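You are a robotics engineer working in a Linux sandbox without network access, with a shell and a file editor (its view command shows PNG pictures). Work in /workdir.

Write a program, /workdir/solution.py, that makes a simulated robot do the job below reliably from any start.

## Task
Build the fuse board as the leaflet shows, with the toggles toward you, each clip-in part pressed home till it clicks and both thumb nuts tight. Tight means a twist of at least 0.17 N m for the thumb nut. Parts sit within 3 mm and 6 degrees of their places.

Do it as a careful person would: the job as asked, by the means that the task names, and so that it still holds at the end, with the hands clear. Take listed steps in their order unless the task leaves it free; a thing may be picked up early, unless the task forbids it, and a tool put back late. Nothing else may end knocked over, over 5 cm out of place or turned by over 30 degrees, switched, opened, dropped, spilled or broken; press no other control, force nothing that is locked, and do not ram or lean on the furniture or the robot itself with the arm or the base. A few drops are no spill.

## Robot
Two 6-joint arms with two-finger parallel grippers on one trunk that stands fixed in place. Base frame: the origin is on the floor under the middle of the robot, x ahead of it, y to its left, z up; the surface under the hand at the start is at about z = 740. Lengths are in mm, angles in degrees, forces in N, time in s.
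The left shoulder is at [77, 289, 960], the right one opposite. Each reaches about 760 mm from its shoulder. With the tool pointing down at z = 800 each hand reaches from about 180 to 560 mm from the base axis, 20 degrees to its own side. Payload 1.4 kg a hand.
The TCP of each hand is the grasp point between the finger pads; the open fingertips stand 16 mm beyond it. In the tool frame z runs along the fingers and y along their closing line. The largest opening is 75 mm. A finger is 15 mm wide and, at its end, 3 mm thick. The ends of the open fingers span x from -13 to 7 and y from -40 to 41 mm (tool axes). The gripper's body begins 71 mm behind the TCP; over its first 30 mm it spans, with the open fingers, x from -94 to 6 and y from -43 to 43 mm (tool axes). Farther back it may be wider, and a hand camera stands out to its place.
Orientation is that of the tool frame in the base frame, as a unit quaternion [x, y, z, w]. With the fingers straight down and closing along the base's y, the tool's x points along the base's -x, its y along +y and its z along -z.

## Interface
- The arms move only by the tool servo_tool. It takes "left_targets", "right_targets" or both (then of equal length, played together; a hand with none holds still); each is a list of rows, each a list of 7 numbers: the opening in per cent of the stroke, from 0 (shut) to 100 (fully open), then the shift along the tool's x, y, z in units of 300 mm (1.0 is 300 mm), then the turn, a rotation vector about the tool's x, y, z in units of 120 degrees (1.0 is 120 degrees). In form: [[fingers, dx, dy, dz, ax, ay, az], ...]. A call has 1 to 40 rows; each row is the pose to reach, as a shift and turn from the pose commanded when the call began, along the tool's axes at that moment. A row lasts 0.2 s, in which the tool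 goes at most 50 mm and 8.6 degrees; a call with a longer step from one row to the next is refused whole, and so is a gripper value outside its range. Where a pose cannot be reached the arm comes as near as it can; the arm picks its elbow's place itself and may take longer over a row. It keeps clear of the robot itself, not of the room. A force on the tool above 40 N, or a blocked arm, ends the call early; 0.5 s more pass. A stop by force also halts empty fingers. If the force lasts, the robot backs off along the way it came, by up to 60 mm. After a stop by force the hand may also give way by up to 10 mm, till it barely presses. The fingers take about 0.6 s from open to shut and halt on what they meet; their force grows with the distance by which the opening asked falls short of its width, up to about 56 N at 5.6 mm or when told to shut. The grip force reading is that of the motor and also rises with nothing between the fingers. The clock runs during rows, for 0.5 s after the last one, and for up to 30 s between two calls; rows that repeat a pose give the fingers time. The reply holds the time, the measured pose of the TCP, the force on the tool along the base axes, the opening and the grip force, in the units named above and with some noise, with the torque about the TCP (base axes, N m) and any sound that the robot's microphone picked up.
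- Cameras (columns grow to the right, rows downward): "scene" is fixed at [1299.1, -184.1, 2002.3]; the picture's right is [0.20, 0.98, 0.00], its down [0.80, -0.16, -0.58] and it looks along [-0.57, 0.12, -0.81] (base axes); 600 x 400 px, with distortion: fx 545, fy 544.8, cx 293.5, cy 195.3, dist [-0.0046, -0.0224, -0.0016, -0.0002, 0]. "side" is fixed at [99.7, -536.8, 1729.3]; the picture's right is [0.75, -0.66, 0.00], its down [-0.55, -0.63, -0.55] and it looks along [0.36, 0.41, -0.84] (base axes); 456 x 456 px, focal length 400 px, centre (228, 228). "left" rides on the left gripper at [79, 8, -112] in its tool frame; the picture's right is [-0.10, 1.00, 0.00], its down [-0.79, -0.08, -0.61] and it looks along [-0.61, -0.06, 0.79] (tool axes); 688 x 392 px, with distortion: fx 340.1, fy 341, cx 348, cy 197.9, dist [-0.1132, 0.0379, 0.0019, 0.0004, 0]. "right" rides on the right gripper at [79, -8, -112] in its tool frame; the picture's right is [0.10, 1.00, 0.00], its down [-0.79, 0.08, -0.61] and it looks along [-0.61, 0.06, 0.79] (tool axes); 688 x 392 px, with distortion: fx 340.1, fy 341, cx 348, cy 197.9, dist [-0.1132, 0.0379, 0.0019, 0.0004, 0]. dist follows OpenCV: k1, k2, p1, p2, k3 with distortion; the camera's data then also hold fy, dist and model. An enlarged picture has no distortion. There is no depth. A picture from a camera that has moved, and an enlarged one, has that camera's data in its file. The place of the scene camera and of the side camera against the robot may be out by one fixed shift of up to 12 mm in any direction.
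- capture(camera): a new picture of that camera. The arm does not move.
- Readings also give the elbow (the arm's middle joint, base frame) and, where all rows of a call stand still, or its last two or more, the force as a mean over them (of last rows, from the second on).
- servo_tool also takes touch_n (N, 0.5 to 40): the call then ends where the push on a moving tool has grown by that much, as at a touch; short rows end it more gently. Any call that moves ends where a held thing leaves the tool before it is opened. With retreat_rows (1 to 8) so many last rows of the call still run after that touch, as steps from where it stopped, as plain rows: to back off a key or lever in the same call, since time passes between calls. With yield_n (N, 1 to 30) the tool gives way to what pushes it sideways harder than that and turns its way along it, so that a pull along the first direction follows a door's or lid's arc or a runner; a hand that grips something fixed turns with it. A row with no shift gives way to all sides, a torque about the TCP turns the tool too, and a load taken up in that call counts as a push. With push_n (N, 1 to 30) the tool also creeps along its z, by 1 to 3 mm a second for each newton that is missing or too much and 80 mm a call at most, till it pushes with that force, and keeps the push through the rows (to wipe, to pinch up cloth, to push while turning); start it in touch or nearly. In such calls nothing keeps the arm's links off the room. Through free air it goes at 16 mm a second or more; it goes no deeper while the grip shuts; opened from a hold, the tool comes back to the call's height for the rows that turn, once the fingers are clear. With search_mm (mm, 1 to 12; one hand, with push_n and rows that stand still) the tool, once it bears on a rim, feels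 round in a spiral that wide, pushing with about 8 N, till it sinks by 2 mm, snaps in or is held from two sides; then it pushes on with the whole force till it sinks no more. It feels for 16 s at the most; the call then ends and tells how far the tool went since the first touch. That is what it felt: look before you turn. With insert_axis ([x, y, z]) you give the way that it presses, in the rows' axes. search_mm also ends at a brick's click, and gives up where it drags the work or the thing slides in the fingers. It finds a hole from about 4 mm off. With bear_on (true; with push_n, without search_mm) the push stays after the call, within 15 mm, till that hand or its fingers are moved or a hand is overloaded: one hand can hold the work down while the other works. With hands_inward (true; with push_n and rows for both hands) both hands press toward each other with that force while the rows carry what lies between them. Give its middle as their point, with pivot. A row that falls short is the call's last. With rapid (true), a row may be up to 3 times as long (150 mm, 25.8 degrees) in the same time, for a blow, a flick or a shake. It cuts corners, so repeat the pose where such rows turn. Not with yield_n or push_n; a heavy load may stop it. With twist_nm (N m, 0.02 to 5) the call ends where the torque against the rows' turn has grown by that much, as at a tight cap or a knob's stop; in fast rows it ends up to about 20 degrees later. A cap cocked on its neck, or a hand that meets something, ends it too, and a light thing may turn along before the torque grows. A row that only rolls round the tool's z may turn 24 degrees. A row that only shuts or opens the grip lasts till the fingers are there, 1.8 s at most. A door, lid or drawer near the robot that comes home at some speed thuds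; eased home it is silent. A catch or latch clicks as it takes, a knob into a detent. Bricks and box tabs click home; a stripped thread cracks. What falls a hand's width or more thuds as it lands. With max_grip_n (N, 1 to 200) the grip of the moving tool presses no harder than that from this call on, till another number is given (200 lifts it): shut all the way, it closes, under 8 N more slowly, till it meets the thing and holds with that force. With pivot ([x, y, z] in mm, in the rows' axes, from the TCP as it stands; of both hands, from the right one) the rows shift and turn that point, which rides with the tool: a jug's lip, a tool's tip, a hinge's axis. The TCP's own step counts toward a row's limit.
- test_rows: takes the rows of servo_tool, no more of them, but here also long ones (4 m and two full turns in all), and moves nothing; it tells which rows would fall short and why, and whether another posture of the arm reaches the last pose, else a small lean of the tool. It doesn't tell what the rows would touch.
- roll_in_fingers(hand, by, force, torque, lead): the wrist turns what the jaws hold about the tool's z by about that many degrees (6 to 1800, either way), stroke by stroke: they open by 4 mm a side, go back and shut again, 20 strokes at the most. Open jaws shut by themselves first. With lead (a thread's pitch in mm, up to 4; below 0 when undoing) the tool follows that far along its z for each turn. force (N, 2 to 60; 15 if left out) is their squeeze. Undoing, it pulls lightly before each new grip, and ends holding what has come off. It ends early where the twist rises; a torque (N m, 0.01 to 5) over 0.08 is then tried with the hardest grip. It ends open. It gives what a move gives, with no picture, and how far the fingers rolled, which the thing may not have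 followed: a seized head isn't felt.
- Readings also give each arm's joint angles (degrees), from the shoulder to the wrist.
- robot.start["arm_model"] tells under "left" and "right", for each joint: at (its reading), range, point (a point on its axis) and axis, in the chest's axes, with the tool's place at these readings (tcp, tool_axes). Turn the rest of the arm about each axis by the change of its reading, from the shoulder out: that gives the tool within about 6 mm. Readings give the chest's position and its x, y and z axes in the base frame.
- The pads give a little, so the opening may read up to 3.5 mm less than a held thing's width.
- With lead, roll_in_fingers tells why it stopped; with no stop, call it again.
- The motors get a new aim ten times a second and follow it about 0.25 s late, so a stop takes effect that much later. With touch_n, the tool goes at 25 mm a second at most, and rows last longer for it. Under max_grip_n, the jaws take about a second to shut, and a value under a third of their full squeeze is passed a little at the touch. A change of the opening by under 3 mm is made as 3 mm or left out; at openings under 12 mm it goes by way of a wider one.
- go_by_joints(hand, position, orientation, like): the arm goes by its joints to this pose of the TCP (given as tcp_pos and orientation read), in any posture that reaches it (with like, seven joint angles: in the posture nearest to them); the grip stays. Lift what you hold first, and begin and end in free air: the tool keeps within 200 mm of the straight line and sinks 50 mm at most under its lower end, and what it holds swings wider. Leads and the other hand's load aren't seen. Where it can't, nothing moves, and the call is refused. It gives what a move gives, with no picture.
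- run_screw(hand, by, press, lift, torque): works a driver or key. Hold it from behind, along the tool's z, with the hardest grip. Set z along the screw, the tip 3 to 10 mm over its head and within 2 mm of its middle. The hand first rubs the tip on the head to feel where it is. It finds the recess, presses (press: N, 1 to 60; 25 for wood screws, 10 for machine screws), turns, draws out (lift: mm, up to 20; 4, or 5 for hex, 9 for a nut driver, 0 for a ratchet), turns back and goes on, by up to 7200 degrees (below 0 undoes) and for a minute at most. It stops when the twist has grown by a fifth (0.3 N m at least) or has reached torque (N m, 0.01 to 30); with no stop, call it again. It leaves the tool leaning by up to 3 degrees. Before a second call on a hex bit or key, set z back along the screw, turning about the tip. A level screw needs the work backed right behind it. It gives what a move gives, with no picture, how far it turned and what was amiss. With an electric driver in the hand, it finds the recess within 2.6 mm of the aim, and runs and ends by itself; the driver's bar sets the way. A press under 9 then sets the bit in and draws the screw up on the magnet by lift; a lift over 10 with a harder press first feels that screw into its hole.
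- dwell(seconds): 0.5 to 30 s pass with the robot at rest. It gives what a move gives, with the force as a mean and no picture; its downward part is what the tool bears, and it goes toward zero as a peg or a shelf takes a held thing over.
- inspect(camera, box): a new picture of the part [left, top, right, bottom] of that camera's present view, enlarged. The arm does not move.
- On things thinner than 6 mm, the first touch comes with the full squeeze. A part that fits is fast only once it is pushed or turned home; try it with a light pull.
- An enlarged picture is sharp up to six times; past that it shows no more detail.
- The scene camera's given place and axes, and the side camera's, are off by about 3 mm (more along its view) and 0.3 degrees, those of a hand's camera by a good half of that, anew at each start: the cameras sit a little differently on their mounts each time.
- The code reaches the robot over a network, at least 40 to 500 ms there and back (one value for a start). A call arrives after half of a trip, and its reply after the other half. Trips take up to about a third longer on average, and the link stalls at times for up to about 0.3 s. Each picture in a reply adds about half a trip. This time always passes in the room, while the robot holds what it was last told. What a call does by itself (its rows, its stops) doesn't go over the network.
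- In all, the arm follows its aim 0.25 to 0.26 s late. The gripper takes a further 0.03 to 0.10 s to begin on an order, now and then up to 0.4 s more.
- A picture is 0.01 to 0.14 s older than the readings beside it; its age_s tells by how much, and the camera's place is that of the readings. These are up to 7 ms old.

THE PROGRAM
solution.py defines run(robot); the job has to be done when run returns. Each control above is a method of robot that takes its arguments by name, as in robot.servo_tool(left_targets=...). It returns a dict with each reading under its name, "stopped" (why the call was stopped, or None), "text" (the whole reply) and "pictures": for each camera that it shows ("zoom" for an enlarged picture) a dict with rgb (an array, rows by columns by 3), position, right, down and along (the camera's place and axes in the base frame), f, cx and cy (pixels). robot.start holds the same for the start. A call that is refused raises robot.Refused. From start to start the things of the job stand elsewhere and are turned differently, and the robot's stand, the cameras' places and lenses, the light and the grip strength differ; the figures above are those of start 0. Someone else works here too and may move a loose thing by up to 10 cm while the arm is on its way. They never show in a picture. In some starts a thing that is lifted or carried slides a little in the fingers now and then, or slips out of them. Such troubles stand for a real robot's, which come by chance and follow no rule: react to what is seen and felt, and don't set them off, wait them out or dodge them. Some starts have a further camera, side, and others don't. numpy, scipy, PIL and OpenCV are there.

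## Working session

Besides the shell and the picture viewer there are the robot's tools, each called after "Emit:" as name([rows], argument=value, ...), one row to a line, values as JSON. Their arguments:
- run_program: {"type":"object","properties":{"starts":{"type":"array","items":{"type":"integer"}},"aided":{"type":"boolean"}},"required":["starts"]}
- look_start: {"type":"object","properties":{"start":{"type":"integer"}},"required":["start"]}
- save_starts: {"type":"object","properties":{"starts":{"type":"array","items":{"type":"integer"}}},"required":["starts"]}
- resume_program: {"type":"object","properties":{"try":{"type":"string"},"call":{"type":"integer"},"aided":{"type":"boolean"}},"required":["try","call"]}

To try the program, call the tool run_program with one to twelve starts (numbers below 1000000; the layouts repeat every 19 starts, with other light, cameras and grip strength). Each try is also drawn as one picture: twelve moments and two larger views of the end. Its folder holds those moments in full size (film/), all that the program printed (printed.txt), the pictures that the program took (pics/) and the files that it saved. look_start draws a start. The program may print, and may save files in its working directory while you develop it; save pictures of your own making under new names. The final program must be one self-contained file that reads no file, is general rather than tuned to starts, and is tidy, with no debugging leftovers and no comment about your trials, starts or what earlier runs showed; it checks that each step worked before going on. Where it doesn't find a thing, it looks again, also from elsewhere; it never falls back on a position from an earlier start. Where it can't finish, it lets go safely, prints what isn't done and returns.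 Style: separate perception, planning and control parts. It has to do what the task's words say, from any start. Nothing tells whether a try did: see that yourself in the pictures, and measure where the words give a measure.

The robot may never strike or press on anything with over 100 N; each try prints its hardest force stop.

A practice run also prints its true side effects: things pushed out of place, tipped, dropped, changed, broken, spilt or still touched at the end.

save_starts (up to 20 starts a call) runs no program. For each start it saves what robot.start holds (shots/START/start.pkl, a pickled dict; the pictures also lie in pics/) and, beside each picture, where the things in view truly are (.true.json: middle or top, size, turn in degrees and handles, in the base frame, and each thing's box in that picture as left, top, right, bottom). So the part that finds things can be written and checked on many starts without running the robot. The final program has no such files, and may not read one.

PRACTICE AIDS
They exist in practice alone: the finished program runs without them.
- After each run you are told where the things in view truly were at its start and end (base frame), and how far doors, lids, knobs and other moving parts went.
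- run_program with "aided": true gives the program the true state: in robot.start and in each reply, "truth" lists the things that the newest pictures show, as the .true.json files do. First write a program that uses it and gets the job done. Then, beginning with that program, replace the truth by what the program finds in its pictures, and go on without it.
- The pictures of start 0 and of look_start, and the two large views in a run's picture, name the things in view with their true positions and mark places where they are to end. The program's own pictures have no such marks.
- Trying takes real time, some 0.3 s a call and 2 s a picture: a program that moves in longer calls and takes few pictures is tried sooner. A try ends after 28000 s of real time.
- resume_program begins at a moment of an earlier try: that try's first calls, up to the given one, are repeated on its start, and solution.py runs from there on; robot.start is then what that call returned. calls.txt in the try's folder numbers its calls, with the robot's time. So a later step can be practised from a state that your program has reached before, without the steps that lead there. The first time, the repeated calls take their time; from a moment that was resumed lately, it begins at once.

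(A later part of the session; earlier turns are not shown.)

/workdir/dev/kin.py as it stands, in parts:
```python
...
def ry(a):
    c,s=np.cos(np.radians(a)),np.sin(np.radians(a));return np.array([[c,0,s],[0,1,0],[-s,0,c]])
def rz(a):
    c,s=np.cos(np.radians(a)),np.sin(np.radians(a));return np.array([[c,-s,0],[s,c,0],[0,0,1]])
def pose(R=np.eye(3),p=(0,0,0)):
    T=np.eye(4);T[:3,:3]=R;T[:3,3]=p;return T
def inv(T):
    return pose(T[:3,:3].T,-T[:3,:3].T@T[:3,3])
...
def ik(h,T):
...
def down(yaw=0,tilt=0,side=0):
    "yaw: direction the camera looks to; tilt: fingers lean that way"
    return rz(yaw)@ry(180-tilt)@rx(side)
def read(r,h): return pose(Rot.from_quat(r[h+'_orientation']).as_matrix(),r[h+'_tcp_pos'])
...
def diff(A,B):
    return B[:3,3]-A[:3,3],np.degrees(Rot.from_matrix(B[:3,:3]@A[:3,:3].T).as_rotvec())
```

```bash
cd /workdir; head -24 runs/003_start0/printed.txt; ls runs/003_start0/pics | grep png; cat > dev/mont.py <<'E'
import cv2,sys,numpy as np
def mont(files,cols,out,w=688,h=392,gain=1.4):
    ims=[]
    for f in files:
        im=cv2.imread(f) if isinstance(f,str) else f
        k=min(w/im.shape[1],h/im.shape[0]);im=cv2.resize(im,None,fx=k,fy=k,interpolation=cv2.INTER_AREA if k<1 else cv2.INTER_CUBIC)
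        c=np.zeros((h,w,3),np.uint8);c[:im.shape[0],:im.shape[1]]=np.clip(im[:h,:w]*float(gain),0,255)
        if isinstance(f,str): cv2.putText(c,f.split('/')[-1][:-4],(3,12),0,.45,(0,255,255),1)
        ims.append(c)
    while len(ims)%cols: ims.append(np.zeros((h,w,3),np.uint8))
    cv2.imwrite(out,np.vstack([np.hstack(ims[i:i+cols]) for i in range(0,len(ims),cols)]))
if __name__=='__main__':
    mont(sys.argv[2:],int(sys.argv[1]),'/workdir/dev/a.png')
E
cd runs/003_start0/pics; python3 /workdir/dev/mont.py 2 $(ls *.png | grep -v ^000 | grep -v -e scene -e side)
```

```text
left t 1.8 cmd [400.  90. 950.] err [-2.  -4.5  3.3] [-1.4 -0.9  0.7] F [-5.7, 3.3, -2.1] None []
time_s: 1.8
left_tcp_pos: [398.0, 85.5, 953.3]
left_orientation: [0.168, 0.986, -0.011, 0.01]
left_ft_force: [-5.7, 3.3, -2.1]
left_mean force: [-5.16, 2.51, -2.02]
left_wrist_torque: [-0.1, 0.0, 0.02]
left_width: 75.0
left_gripper_force: 0.0
left_joint angles: [30.8, 39.0, 0.0, 58.0, 81.4, 89.2, 11.4]
left_elbow: [220.0, 204.9, 1165.0]
right_tcp_pos: [255.1, -470.7, 983.2]
right_orientation: [0.007, 1.0, 0.0, -0.009]
right_ft_force: [-0.2, 0.1, -0.2]
right_mean force: [-0.31, -0.16, -0.26]
right_wrist_torque: [-0.02, 0.02, 0.01]
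right_width: 75.0
right_gripper_force: 0.0
right_joint angles: [-35.3, 5.5, 0.0, 98.3, 77.0, 90.6, -34.5]
right_elbow: [96.9, -326.0, 1223.0]
left joints allow a turn about the tool's z of: [130.0, -110.0]
chest position: [0.0, -0.1, 960.0]
chest axes: [[1.0, 0.0, 0.0], [0.0, 1.0, 0.0], [0.0, 0.0, 1.0]]
taken dict_keys(['stopped', 'text', 'taken', 'truth', 'pictures'])
000_left.png
000_right.png
000_scene.png
000_side.png
002_left.png
004_left.png
007_left.png
008_zoom.png
010_left.png
013_right.png
014_scene.png
015_side.png
017_right.png
018_left.png
019_zoom.png
```

View /workdir/dev/a.png

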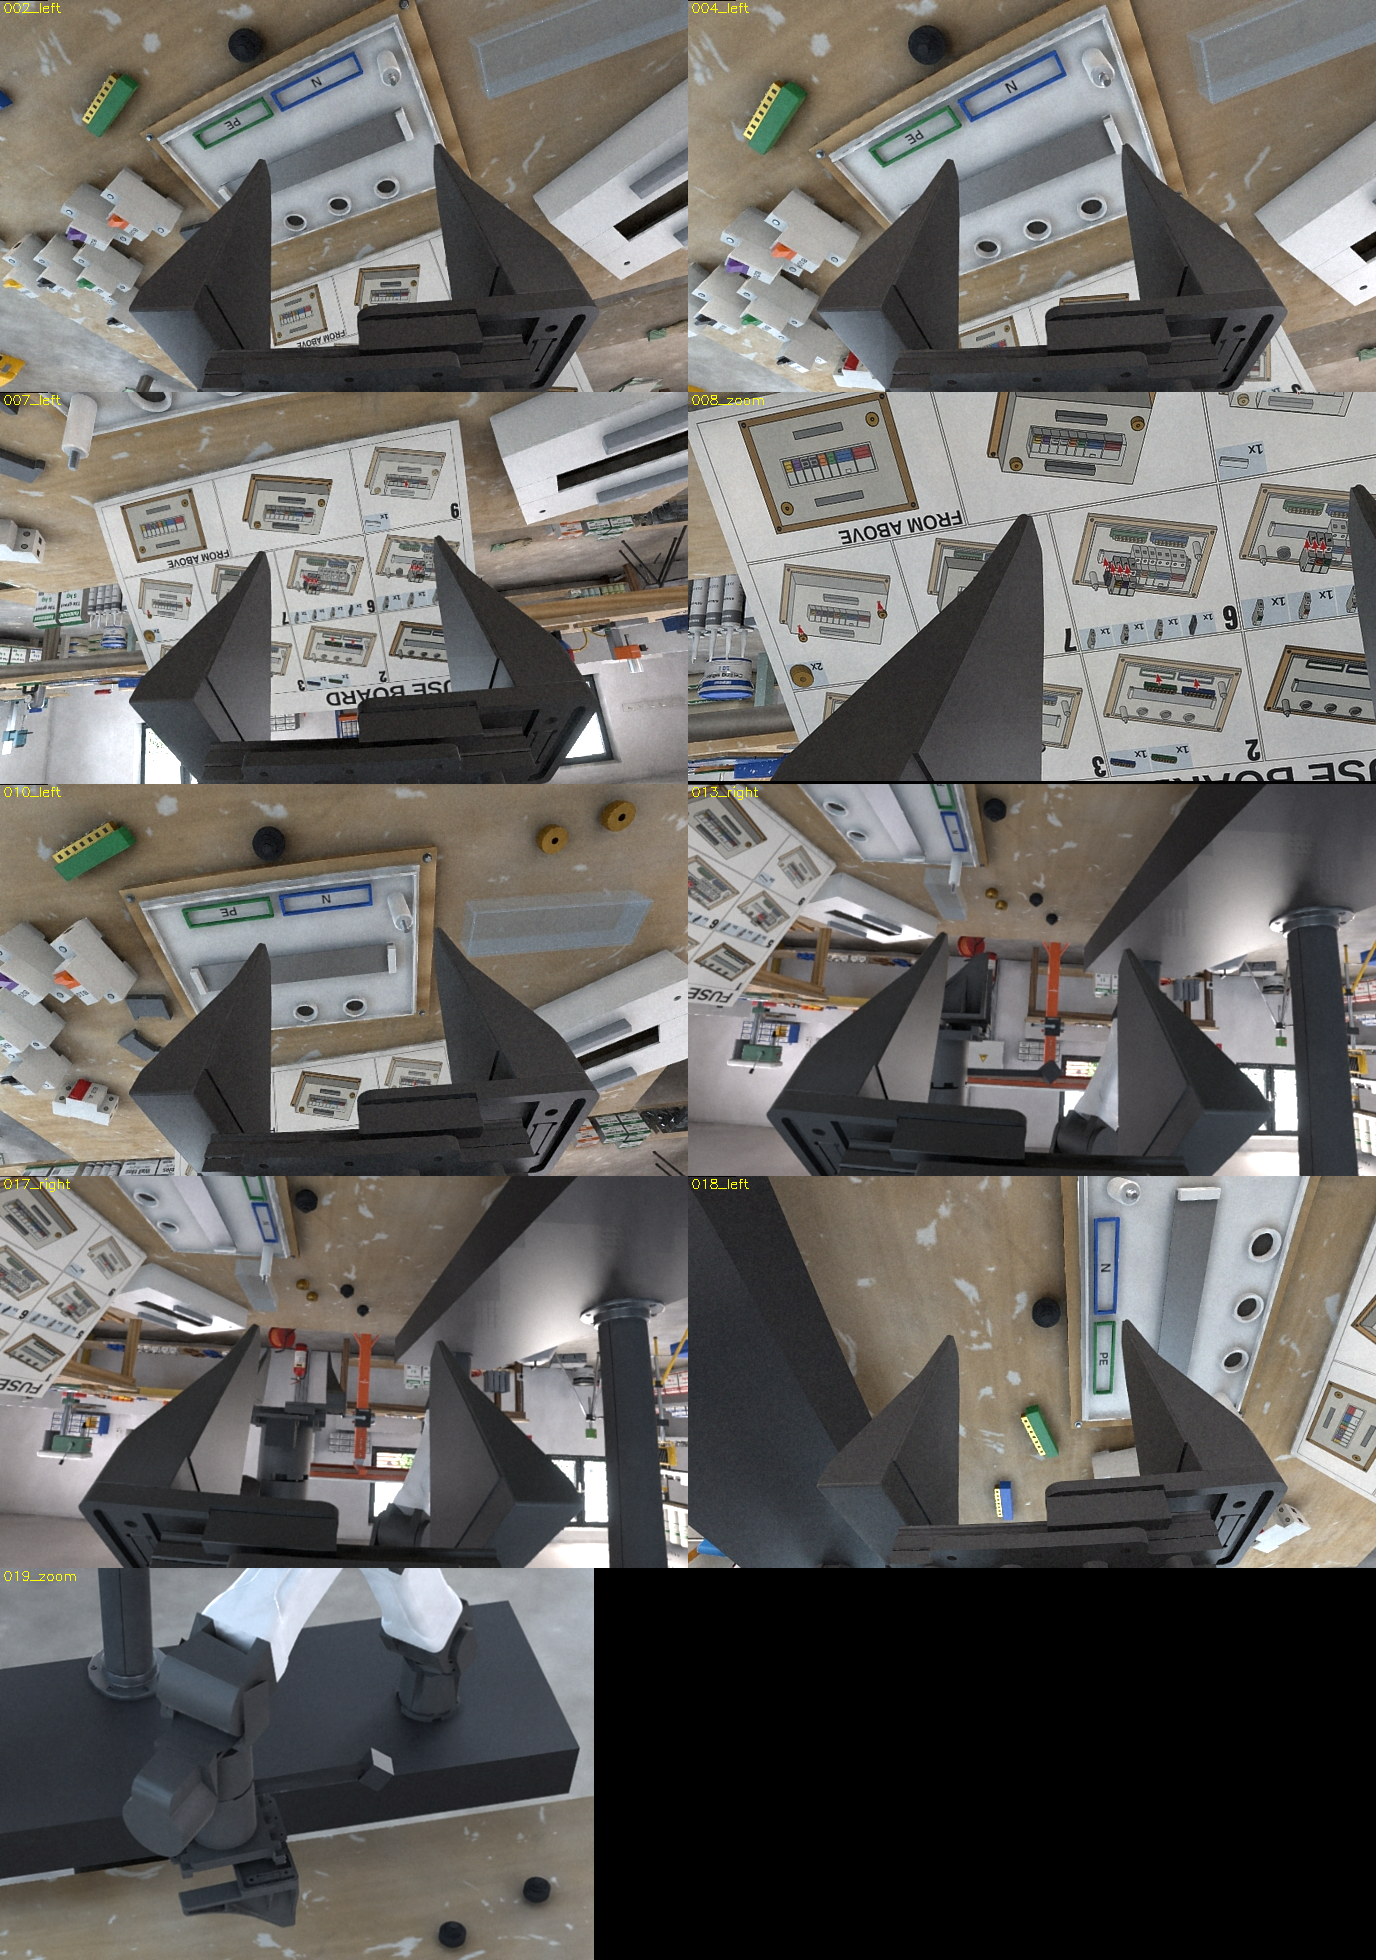

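```bash
cd /workdir; cat > dev/base.py <<'E'
np.set_printoptions(precision=1,suppress=True,linewidth=200)
import pickle,cv2
LOG=[]
class Arm:
    def __init__(s,robot,h):
        s.r=robot;s.h=h;s.cmd=read(robot.start,h);s.g=100
    def go(s,T,step=30,hold=2,quiet=False,**kw):
        D=inv(s.cmd)@T;rv=np.degrees(Rot.from_matrix(D[:3,:3]).as_rotvec())
        n=int(max(1,np.ceil(np.linalg.norm(D[:3,3])/step),np.ceil(np.linalg.norm(rv)/7)))
        rows=[[s.g,*(D[:3,3]*min(k,n)/n/300),*(rv*min(k,n)/n/120)] for k in range(1,n+1+hold)]
        r=s.r.servo_tool(**{s.h+'_targets':[list(map(float,x)) for x in rows]},**kw)
        s.cmd=T.copy();s.last=r
        if not quiet: print(s.h,'t',r['time_s'],'cmd',T[:3,3],'err',*diff(T,read(r,s.h)),'F',r[s.h+'_ft_force'],r['stopped'])
        LOG.append(('go',s.h,T,{k:v for k,v in r.items() if k!='pictures'}))
        return r
    def snap(s,box=None):
        r=s.r.capture(camera=s.h) if box is None else s.r.inspect(camera=s.h,box=box)
        LOG.append(('pic',s.h,s.last and {k:v for k,v in s.last.items() if k!='pictures'},r['pictures'],r.get('truth')))
        return r
def look(P,dist,yaw,tilt=0,side=0):
    R=down(yaw,tilt,side);d=np.array([-np.sin(np.radians(20)),0,np.cos(np.radians(20))])
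    return pose(R,np.array(P)-R@(np.array([79,0,-112])+dist*d))
def ground(p,u,v,z=740):
    d=p['along']+p['right']*(u-p['cx'])/p['f']+p['down']*(v-p['cy'])/p['f']
    return p['position']+d*(z-p['position'][2])/d[2]
def pix(p,P):
    d=np.array(P)-p['position'];return np.array([p['cx']+p['f']*(d@p['right'])/(d@p['along']),p['cy']+p['f']*(d@p['down'])/(d@p['along'])])
def zoom_on(robot,cam,P,half):
    p=robot.start['pictures'][cam];u,v=pix(p,P);H,W=p['rgb'].shape[:2]
    r=robot.inspect(camera=cam,box=[int(u-half),int(v-half*H/W),int(u+half),int(v+half*H/W)])
    LOG.append(('pic',cam,None,r['pictures'],r.get('truth')));return r
def save(): pickle.dump(LOG,open('log.pkl','wb'))
E
cat > dev/exp2.py <<'E'
def run(robot):
    L=Arm(robot,'left');R=Arm(robot,'right')
    sc=robot.start['pictures']['scene']
    B=ground(sc,300,213,755);nut=ground(sc,386,163,746);cov=ground(sc,394,187,755)
    print(B,nut,cov)
    for cam in ('scene','side'):
        zoom_on(robot,cam,B,65);zoom_on(robot,cam,cov,50);zoom_on(robot,cam,(681,383,772),75)
    Z=[204,10,492,174]
    def shot(A,P,dist,yaw,tilt=0,side=0,boxes=(Z,)):
        T=look(P,dist,yaw,tilt,side)
        if ik(A.h,T) is None: print('no ik',A.h,P,yaw);return
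        hi=A.cmd.copy();hi[2,3]=max(hi[2,3],900);A.go(hi,quiet=True,hold=0)
        hi=T.copy();hi[2,3]=max(hi[2,3],900);A.go(hi,quiet=True,hold=0)
        A.go(T)
        for b in boxes: A.snap(b)
    shot(L,B,330,0,boxes=(None,[180,0,516,191]))
    shot(L,B+[0,70,0],250,-60,boxes=(None,Z))
    shot(L,B+[-30,70,0],240,0,25,boxes=(None,Z))
    shot(L,B+[40,0,0],250,-30,15,boxes=(None,Z))
    shot(L,(357,4,752),200,-40,25,boxes=([276,50,420,132],))
    shot(L,nut,200,0,20,boxes=([260,40,436,140],))
    shot(L,cov,270,0,0,boxes=(Z,))
    shot(L,cov,270,-80,15,boxes=(Z,))
    shot(L,(681,383,790),330,15,15,boxes=(None,[180,0,516,191]))
    # hand seen side-on by the scene camera
    P=np.array([380,200,1000.]);v=P-sc['position'];v/=np.linalg.norm(v)
    az=np.degrees(np.arctan2(-v[1],-v[0]));el=np.degrees(np.arcsin(-v[2]))
    L.go(pose(down(0),(380,200,1000)))
    for T in (pose(rz(az)@ry(180-el)@rz(-90),P),pose(rz(az)@ry(180-el),P)):
        print(ik('left',T));L.go(T);zoom_on(robot,'scene',(T@[0,0,-90,1])[:3],85)
    L.g=0;L.go(T,hold=5);zoom_on(robot,'scene',(T@[0,0,-90,1])[:3],85);L.snap();L.g=100
    L.go(pose(down(0),(300,300,1000)))
    shot(R,(338,-160,747),200,10,0)
    shot(R,(338,-160,747),200,80,20)
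    shot(R,(446,-208,776),200,10,0)
    shot(R,(446,-208,776),220,90,30)
    shot(R,(532,-199,745),230,20,10)
    shot(R,(370,-521,758),200,0,0)
    shot(R,(370,-521,758),200,-90,20)
    shot(R,(704,-395,758),260,-10,15)
    shot(R,B+[0,-70,0],260,60,10,boxes=(None,Z))
    save()
E
cat dev/kin.py dev/base.py dev/exp2.py > solution.py
```

```text
(no output)
```

Emit:
run_program(starts=[0], aided=true)

```text
start 0: the program ran to its end; ended at 89 s after 74 calls; force stops 0; side effects: none; picture: runs/004_start0/film.png
truly, at the start (base frame, mm): fuse board hood middle [681.0, 383.0, 772.0], turned -62.0 degrees; red toggle main switch middle [704.0, -395.0, 758.0], turned 148.0 degrees; blue toggle safety switch middle [370.0, -521.0, 758.0], turned -96.0 degrees; green toggle breaker middle [506.0, -345.0, 776.0], turned -84.0 degrees; orange toggle breaker middle [446.0, -208.0, 776.0], turned -77.0 degrees; black toggle breaker middle [481.0, -397.0, 776.0], turned -81.0 degrees; black toggle breaker middle [588.0, -390.0, 776.0], turned -90.0 degrees; purple toggle breaker middle [438.0, -269.0, 776.0], turned -67.0 degrees; yellow toggle breaker middle [462.0, -446.0, 776.0], turned -97.0 degrees; end stop middle [600.0, -248.0, 745.0], turned -64.0 degrees; end stop middle [532.0, -199.0, 745.0], turned 172.0 degrees; blue terminal bar middle [273.0, -298.0, 747.0], turned -94.0 degrees; green terminal bar middle [338.0, -160.0, 747.0], turned -74.0 degrees; cable grommet middle [292.0, 272.0, 752.0], turned 15.0 degrees; cable grommet middle [250.0, 376.0, 752.0], turned 55.0 degrees; cable grommet middle [357.0, 4.0, 752.0], turned 35.0 degrees
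truly, at the end (base frame, mm): fuse board hood middle [681.0, 383.0, 772.0], turned -62.0 degrees; red toggle main switch middle [704.0, -395.0, 758.0], turned 148.0 degrees; blue toggle safety switch middle [370.0, -521.0, 758.0], turned -96.0 degrees; green toggle breaker middle [506.0, -345.0, 776.0], turned -84.0 degrees; orange toggle breaker middle [446.0, -208.0, 776.0], turned -77.0 degrees; black toggle breaker middle [481.0, -397.0, 776.0], turned -81.0 degrees; black toggle breaker middle [588.0, -390.0, 776.0], turned -90.0 degrees; purple toggle breaker middle [438.0, -269.0, 776.0], turned -67.0 degrees; yellow toggle breaker middle [462.0, -446.0, 776.0], turned -97.0 degrees; end stop middle [600.0, -248.0, 745.0], turned -64.0 degrees; end stop middle [532.0, -199.0, 745.0], turned 172.0 degrees; blue terminal bar middle [273.0, -298.0, 747.0], turned -94.0 degrees; green terminal bar middle [338.0, -160.0, 747.0], turned -74.0 degrees; cable grommet middle [292.0, 272.0, 752.0], turned 15.0 degrees; cable grommet middle [250.0, 376.0, 752.0], turned 55.0 degrees; cable grommet middle [357.0, 4.0, 752.0], turned 35.0 degrees
[488.4  -0.6 755. ] [359.6 286.6 746. ] [454.9 279.6 755. ]
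no ik left [488.4  -0.6 755. ] 0
no ik left [488.4  69.4 755. ] -60
left t 4.2 cmd [407.6  69.4 856.6] err [ 0.1 -0.2  9.4] [-0.9  0.3 -0.6] F [0.8, -0.4, 1.7] None
left t 8.1 cmd [495.4  18.5 872.1] err [ -7.    2.9 -17.2] [2.3 2.  0.7] F [6.7, -5.3, 1.2] None
left t 12.6 cmd [339.8  18.5 825.3] err [-0.6 -1.   8.6] [-0.2  0.  -0.8] F [-1.1, -0.1, 1.6] None
left t 18.0 cmd [343.5 286.6 821. ] err [1.8 1.7 5.3] [ 0.5 -0.2  1. ] F [0.8, 0.0, 2.4] None
left t 21.7 cmd [441.6 279.6 896.7] err [2.  1.1 6. ] [ 0.8 -1.8  0.6] F [-3.0, -0.4, 0.0] None
left t 26.7 cmd [446.3 328.4 888.4] err [-3.7  0.8 -4.5] [0.7 2.  0.3] F [4.1, -0.8, -0.6] None
no ik left (681, 383, 790) 15
left t 30.2 cmd [ 380.  200. 1000.] err [ 1.3 -1.1 -1.7] [-1.3 -0.5 -0.7] F [-2.5, 0.8, -2.2] None
[  3.5 -20.4 132.5  24.4  76.5  76.2]
left t 33.5 cmd [ 380.  200. 1000.] err [-1.8 -2.2 -2.6] [ 0.2  1.6 -1.3] F [3.4, -0.1, 1.9] None
[ 15.5 -16.6 123.1  28.5  84.9  -5.1]
left t 37.2 cmd [ 380.  200. 1000.] err [-0.4 -1.5 -1.5] [-1.6 -0.4  0.1] F [-2.3, 0.4, -1.6] None
left t 39.5 cmd [ 380.  200. 1000.] err [-0.4 -2.  -1.2] [-1.3 -0.4 -0. ] F [-1.7, 0.7, -1.3] None
left t 42.2 cmd [ 300.  300. 1000.] err [ 0.6 -4.3 -1.6] [-1.1 -1.1 -1.3] F [-5.0, -0.8, -2.7] None
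right t 47.5 cmd [ 348.4 -158.2  822.9] err [2.  0.7 8.5] [ 0.6 -0.4  0.6] F [1.6, 1.0, 2.6] None
right t 53.1 cmd [ 335.2 -175.8  822. ] err [ 1.1 -1.5  6.3] [-0.8 -0.6 -0.7] F [-1.0, 0.3, 1.5] None
right t 58.5 cmd [ 456.4 -206.2  851.9] err [-0.6  4.4 10.7] [ 1.3 -0.8  1.1] F [-0.1, 0.1, 2.1] None
right t 64.1 cmd [ 446.  -252.1  859.9] err [-0.4 -1.7  7.3] [-1.  -0.1 -0.3] F [0.6, 0.2, 1.9] None
right t 69.3 cmd [ 515.3 -205.1  847.6] err [ 1.3  1.  12.8] [ 1.1 -0.9  0.8] F [1.0, -0.6, 1.9] None
right t 74.8 cmd [ 380.6 -521.   833.9] err [ 3.2  1.3 11.2] [ 0.3 -1.3 -0.6] F [-0.1, 1.0, 1.3] None
right t 81.0 cmd [ 370. -505.  833.] err [ 1.  -0.1  8.6] [ 0.6 -0.9  0.5] F [-0.4, -1.4, 1.8] None
no ik right (704, -395, 758) -10
right t 88.7 cmd [472.  -99.  883.6] err [ 1.8 -4.3 14.1] [-0.4 -1.4 -0.9] F [1.0, 0.5, 2.4] None
```

```bash
cd /workdir/runs/004_start0; ls . pics | grep -v json | tr '\n' ' '; cd pics; F=($(ls *.png | grep -v ^000)); python3 /workdir/dev/mont.py 2 ${F[@]:6:8}; cp /workdir/dev/a.png /workdir/dev/b.png;  python3 /workdir/dev/mont.py 2 ${F[@]:18:8}; python3 -c "
import cv2,numpy as np,sys
ims=[cv2.imread(f) for f in sys.argv[1:]]
cv2.imwrite('/workdir/dev/c.png',np.hstack([(255*(i/255.)**.55).astype('uint8') for i in ims]))" ${F[@]:14:3}
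```

```text
.: calls.txt film film.png log.pkl pics printed.txt solution.py  pics: 000_left.png 000_right.png 000_scene.png 000_side.png 001_zoom.png 002_zoom.png 003_zoom.png 004_zoom.png 005_zoom.png 006_zoom.png 010_left.png 011_zoom.png 016_left.png 017_zoom.png 022_zoom.png 027_zoom.png 032_zoom.png 036_zoom.png 041_zoom.png 043_zoom.png 046_zoom.png 047_left.png 053_zoom.png 058_zoom.png 063_zoom.png 068_zoom.png 073_zoom.png 078_zoom.png 083_zoom.png 088_right.png 089_zoom.png 
```

View /workdir/dev/b.png

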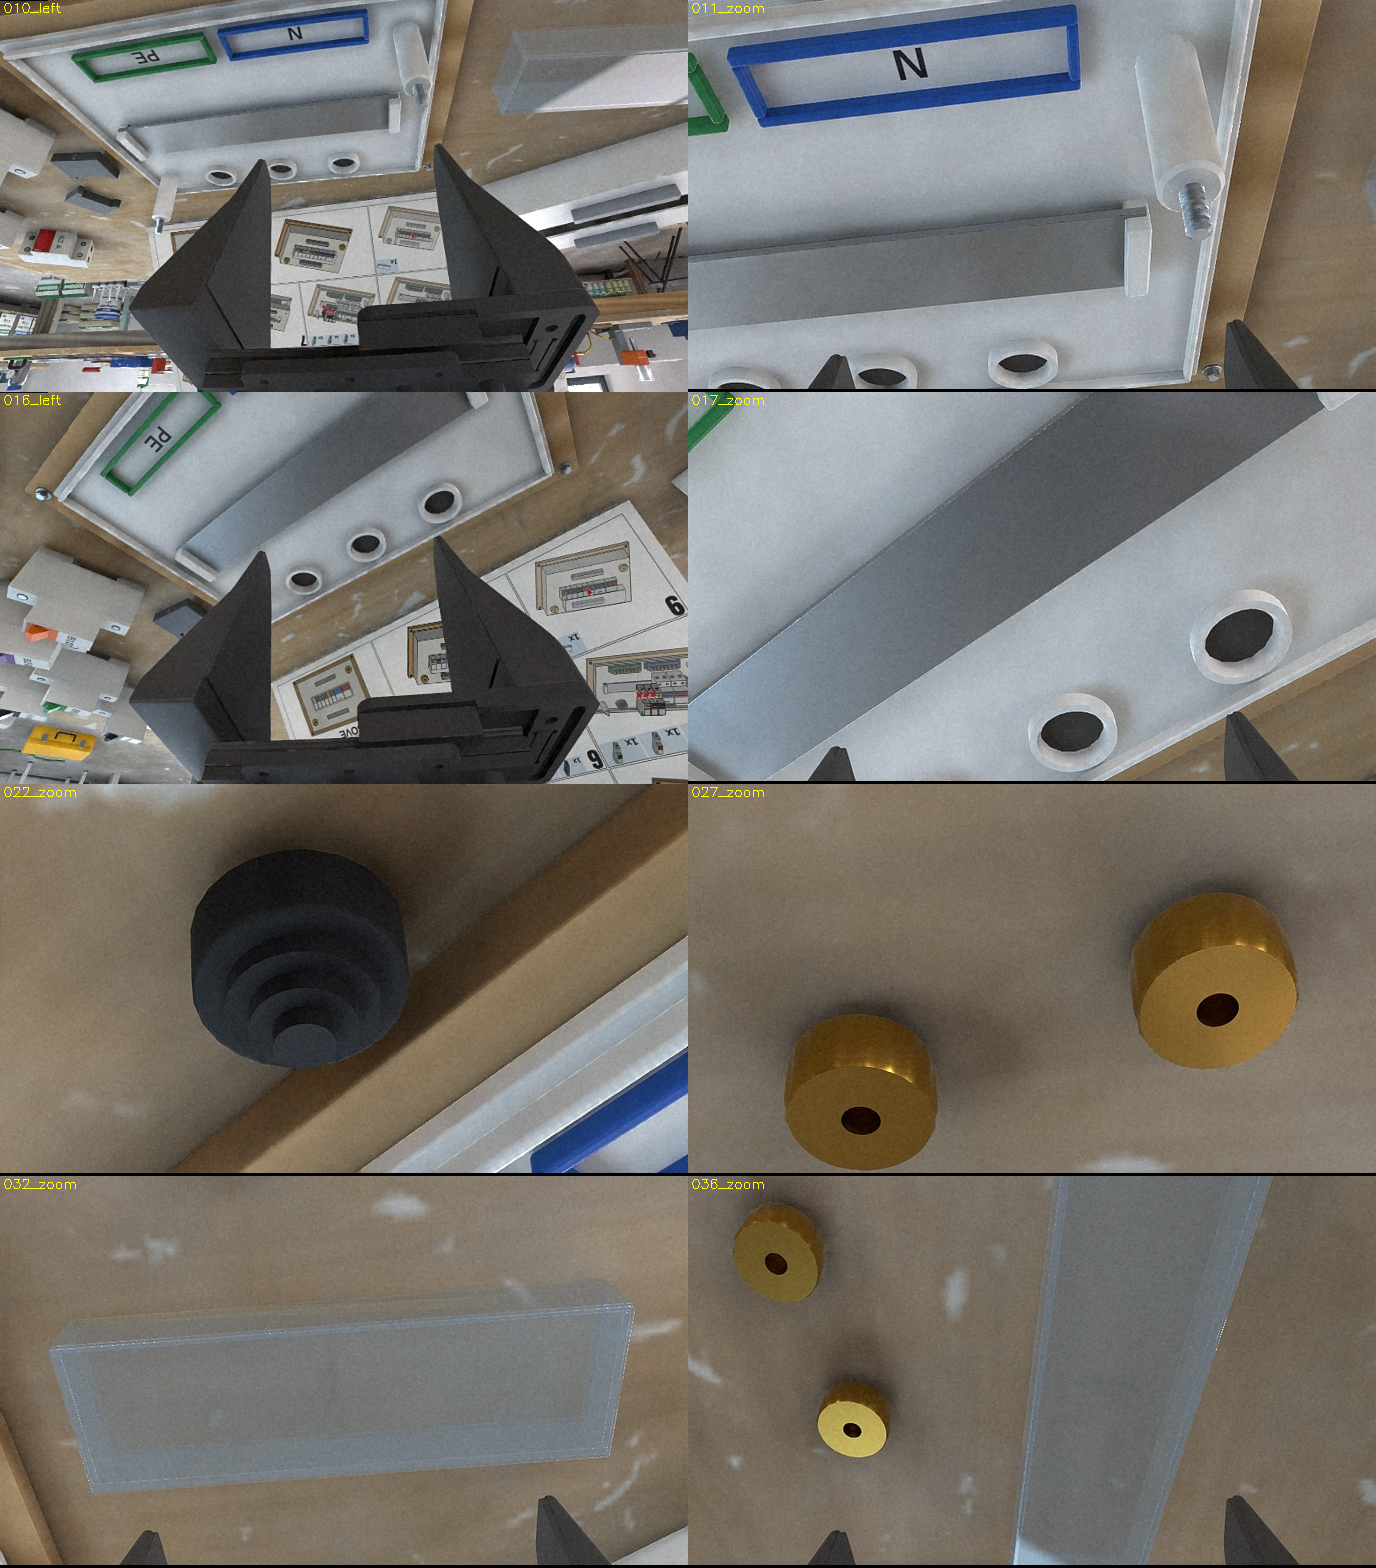

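View /workdir/dev/a.png

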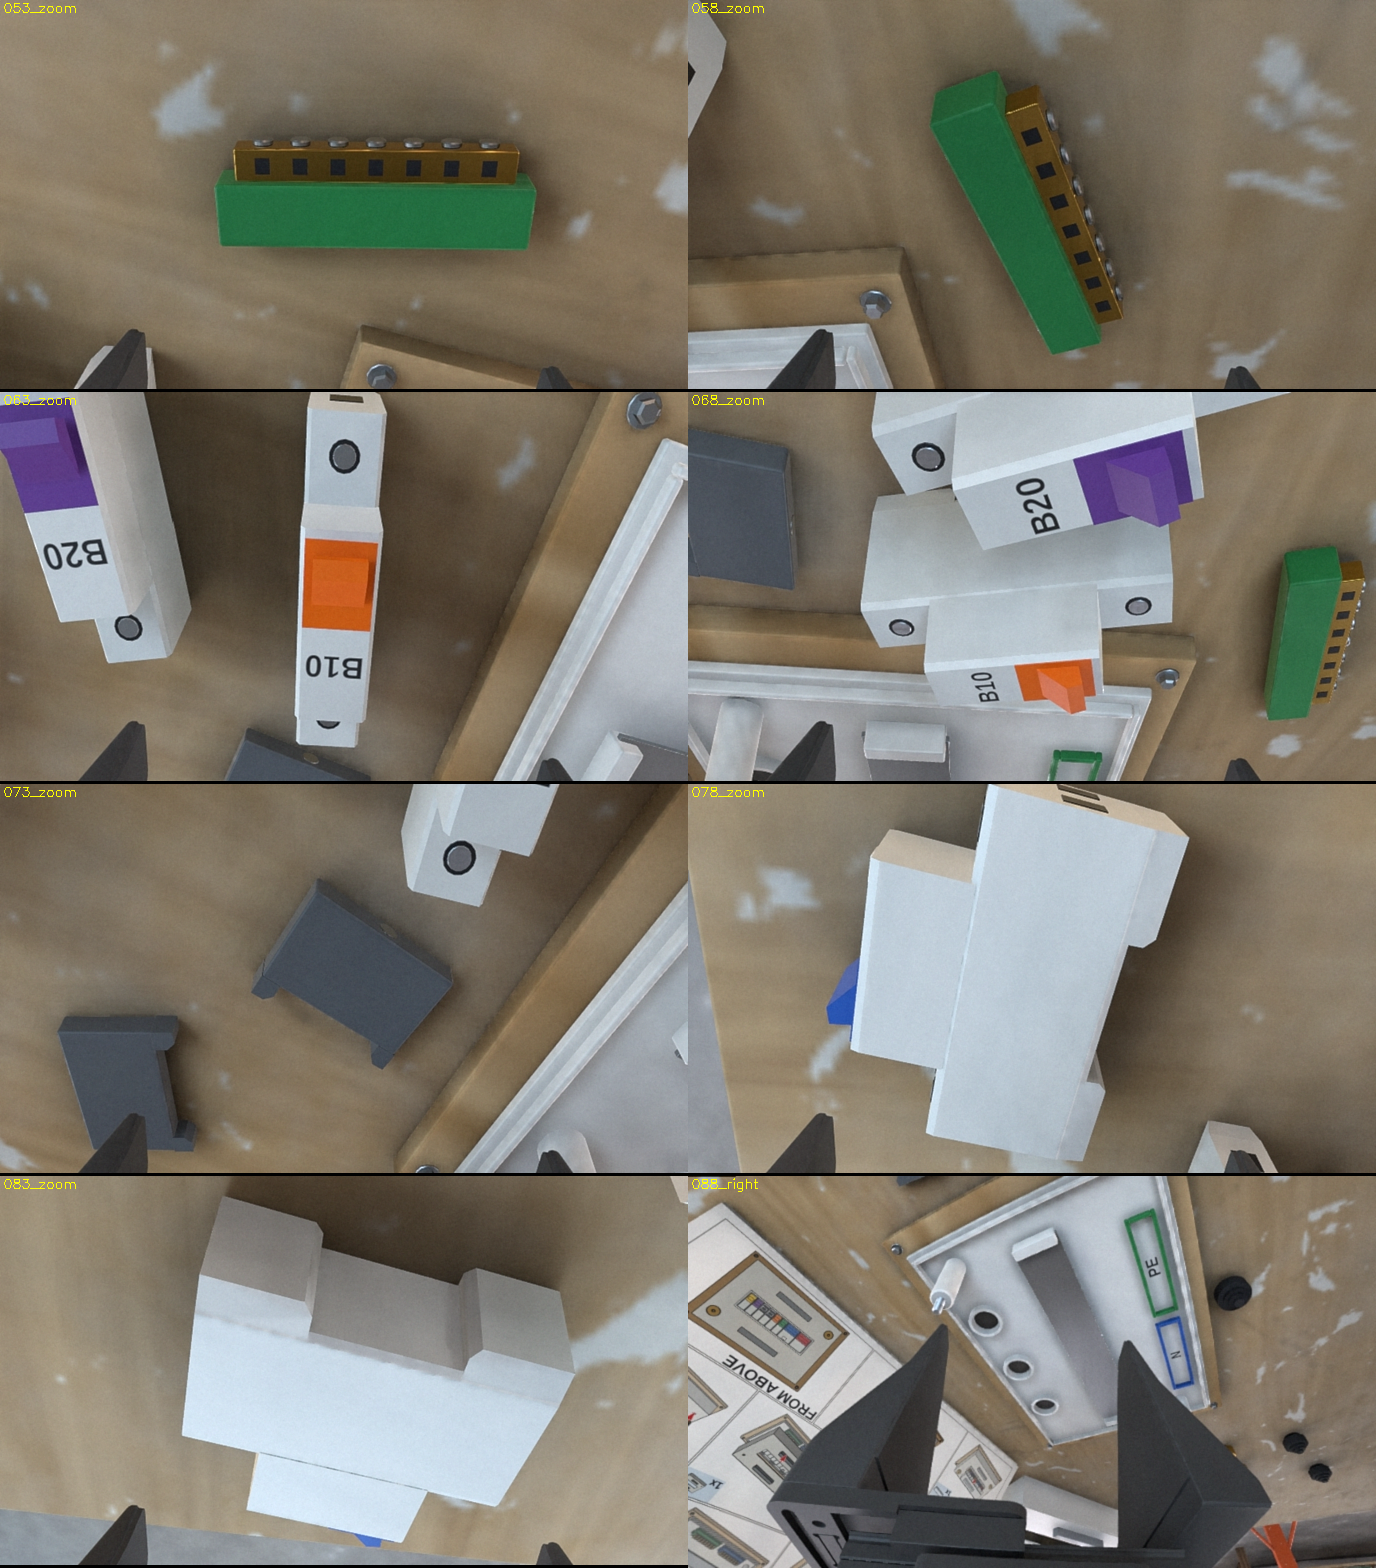

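View /workdir/dev/c.png

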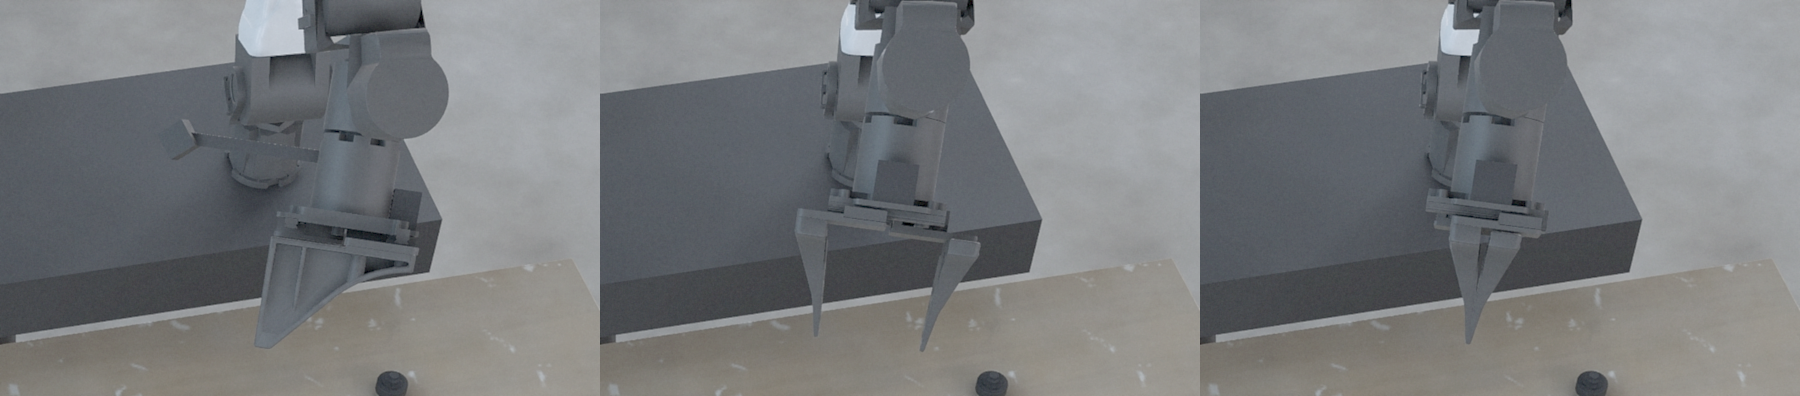

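```bash
cd /workdir; cat > dev/hand.py <<'E'
exec(open('dev/kin.py').read());exec(open('dev/base.py').read())
L=pickle.load(open('runs/004_start0/log.pkl','rb'))
out=[]
last=None;k=0
for e in L:
    if e[0]=='go' and e[1]=='left': last=e[3]
    if e[0]=='pic' and e[1]=='scene' and last is not None:
        p=e[3]['zoom'];T=read(last,'left');S=4
        a,z=np.meshgrid(np.arange(-110,100,1/S) if k==0 else np.arange(-70,70,1/S),np.arange(-200,30,1/S))
        P=np.stack([a,0*a-39*(1),z,1+0*a] if k==0 else [0*a-0,a,z,1+0*a],-1)@T.T
        if k==0:
            s=np.sign((inv(T)@[*p['position'],1])[1]);P=np.stack([a,0*a+39*s,z,1+0*a],-1)@T.T
        d=P[...,:3]-p['position'];u=p['cx']+p['f']*(d@p['right'])/(d@p['along']);v=p['cy']+p['f']*(d@p['down'])/(d@p['along'])
        im=cv2.remap(p['rgb'][...,::-1].copy(),u.astype('f4'),v.astype('f4'),cv2.INTER_CUBIC);im=np.clip(im*3.,0,255).astype('u1')
        for x in range(-100,100,20):
            X=int((x-a[0,0])*S);cv2.line(im,(X,0),(X,2000),(0,255,255) if x==0 else (0,120,120),1);cv2.putText(im,str(x),(X+2,12),0,.4,(0,0,255))
        for x in range(-200,30,20):
            X=int((x+200)*S);cv2.line(im,(0,X),(2000,X),(0,255,255) if x==0 else (0,120,120),1);cv2.putText(im,str(x),(2,X-2),0,.4,(0,0,255))
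        out.append(im);k+=1;print(inv(T)@[*p['position'],1])
cv2.imwrite('dev/a.png',np.hstack(out))
E
python3 dev/hand.py
```

```text
[  -17.2 -1414.9   -39.8     1. ]
[-1413.7   -22.4    22.2     1. ]
[-1413.5   -14.7    20.8     1. ]
```

View /workdir/dev/a.png

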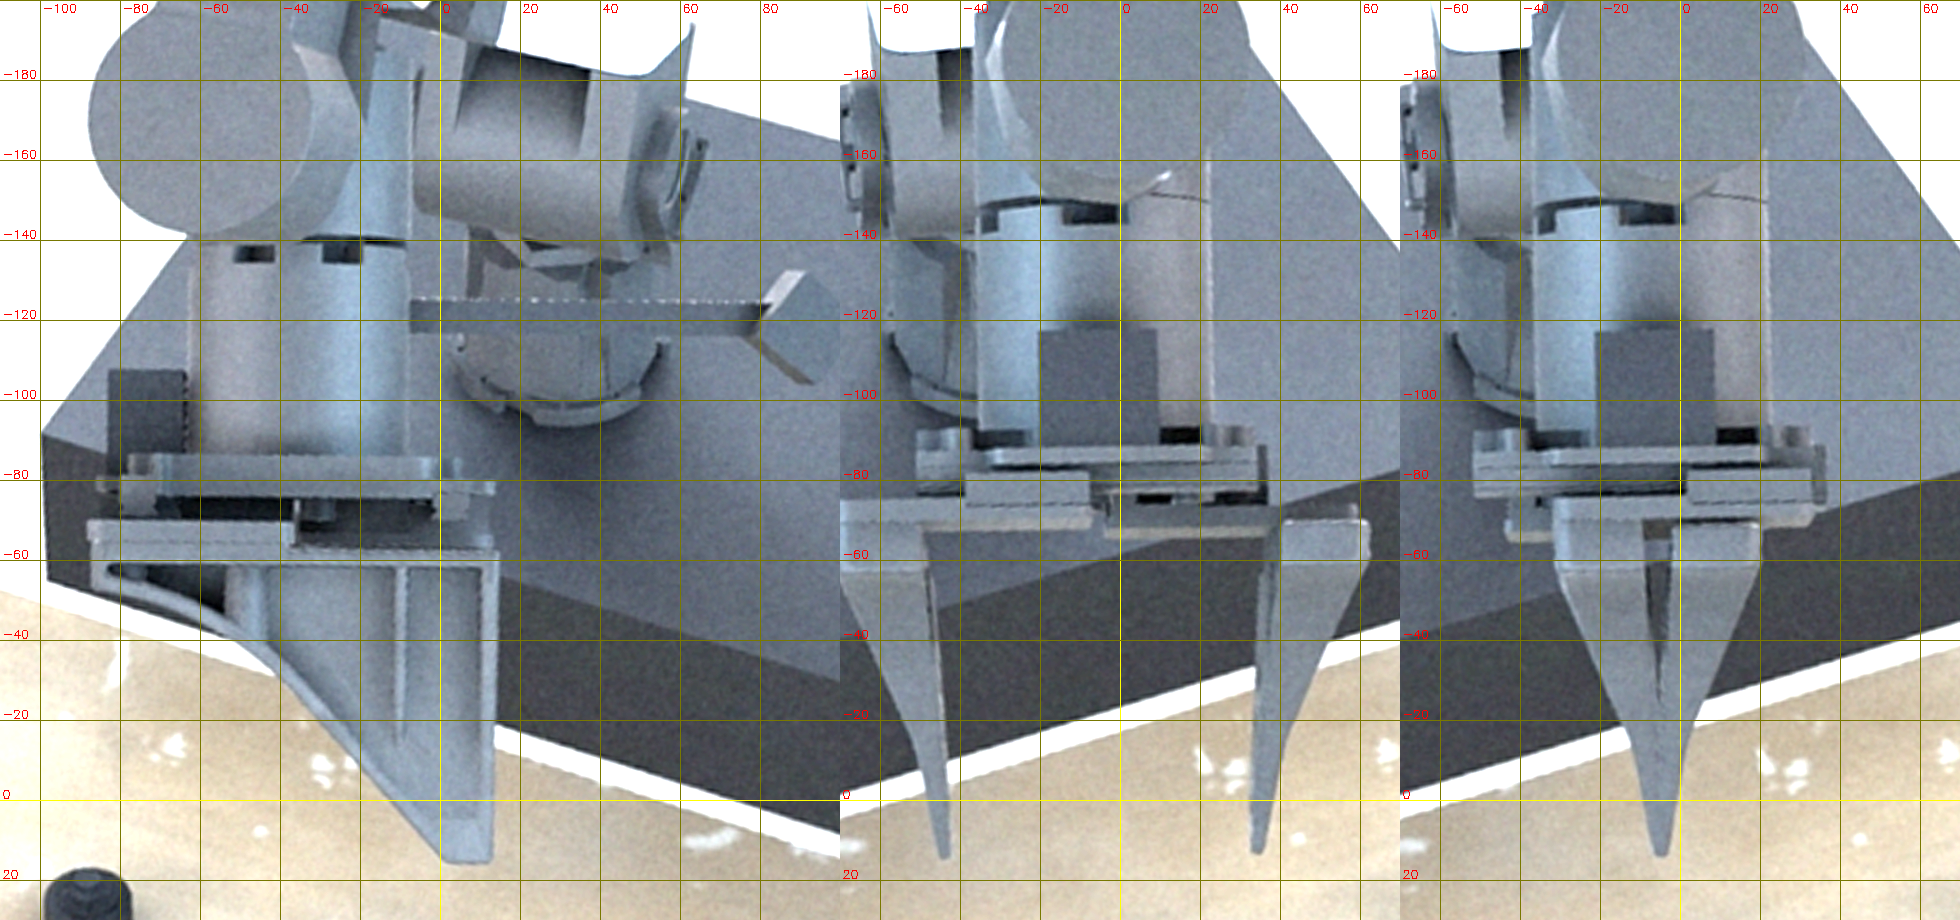

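```bash
cd /workdir; cat > dev/rect.py <<'E'
exec(open('dev/kin.py').read());exec(open('dev/base.py').read())
L=pickle.load(open('runs/004_start0/log.pkl','rb'))
P=[list(e[3].values())[0] for e in L if e[0]=='pic']
out=[]
for p in (P[0],P[3]):
    T=pose(rz(-90+15.5),(488,-1,740));S=4
    a,b=np.meshgrid(np.arange(-165,165,1/S),np.arange(120,-120,-1/S))
    X=np.stack([a,b,0*a+15,1+0*a],-1)@T.T
    d=X[...,:3]-p['position'];u=p['cx']+p['f']*(d@p['right'])/(d@p['along']);v=p['cy']+p['f']*(d@p['down'])/(d@p['along'])
    im=cv2.remap(p['rgb'][...,::-1].copy(),u.astype('f4'),v.astype('f4'),cv2.INTER_CUBIC);im=np.clip(im*1.6,0,255).astype('u1')
    for x in range(-160,165,20):
        X=int((x+165)*S);cv2.putText(im,str(x),(X+2,12),0,.4,(0,0,255));cv2.putText(im,str(x),(2,int((120-x)*S)-2),0,.4,(0,0,255))
        for y in range(-120,121,20): cv2.circle(im,(X,int((120-y)*S)),1,(0,0,255),-1)
    out.append(im);print(inv(T)@[*p['position'],1])
cv2.imwrite('dev/a.png',np.vstack(out))
E
python3 dev/rect.py
```

```text
[ 393.2  732.7 1262.3    1. ]
[ 412.5 -517.4  989.3    1. ]
```

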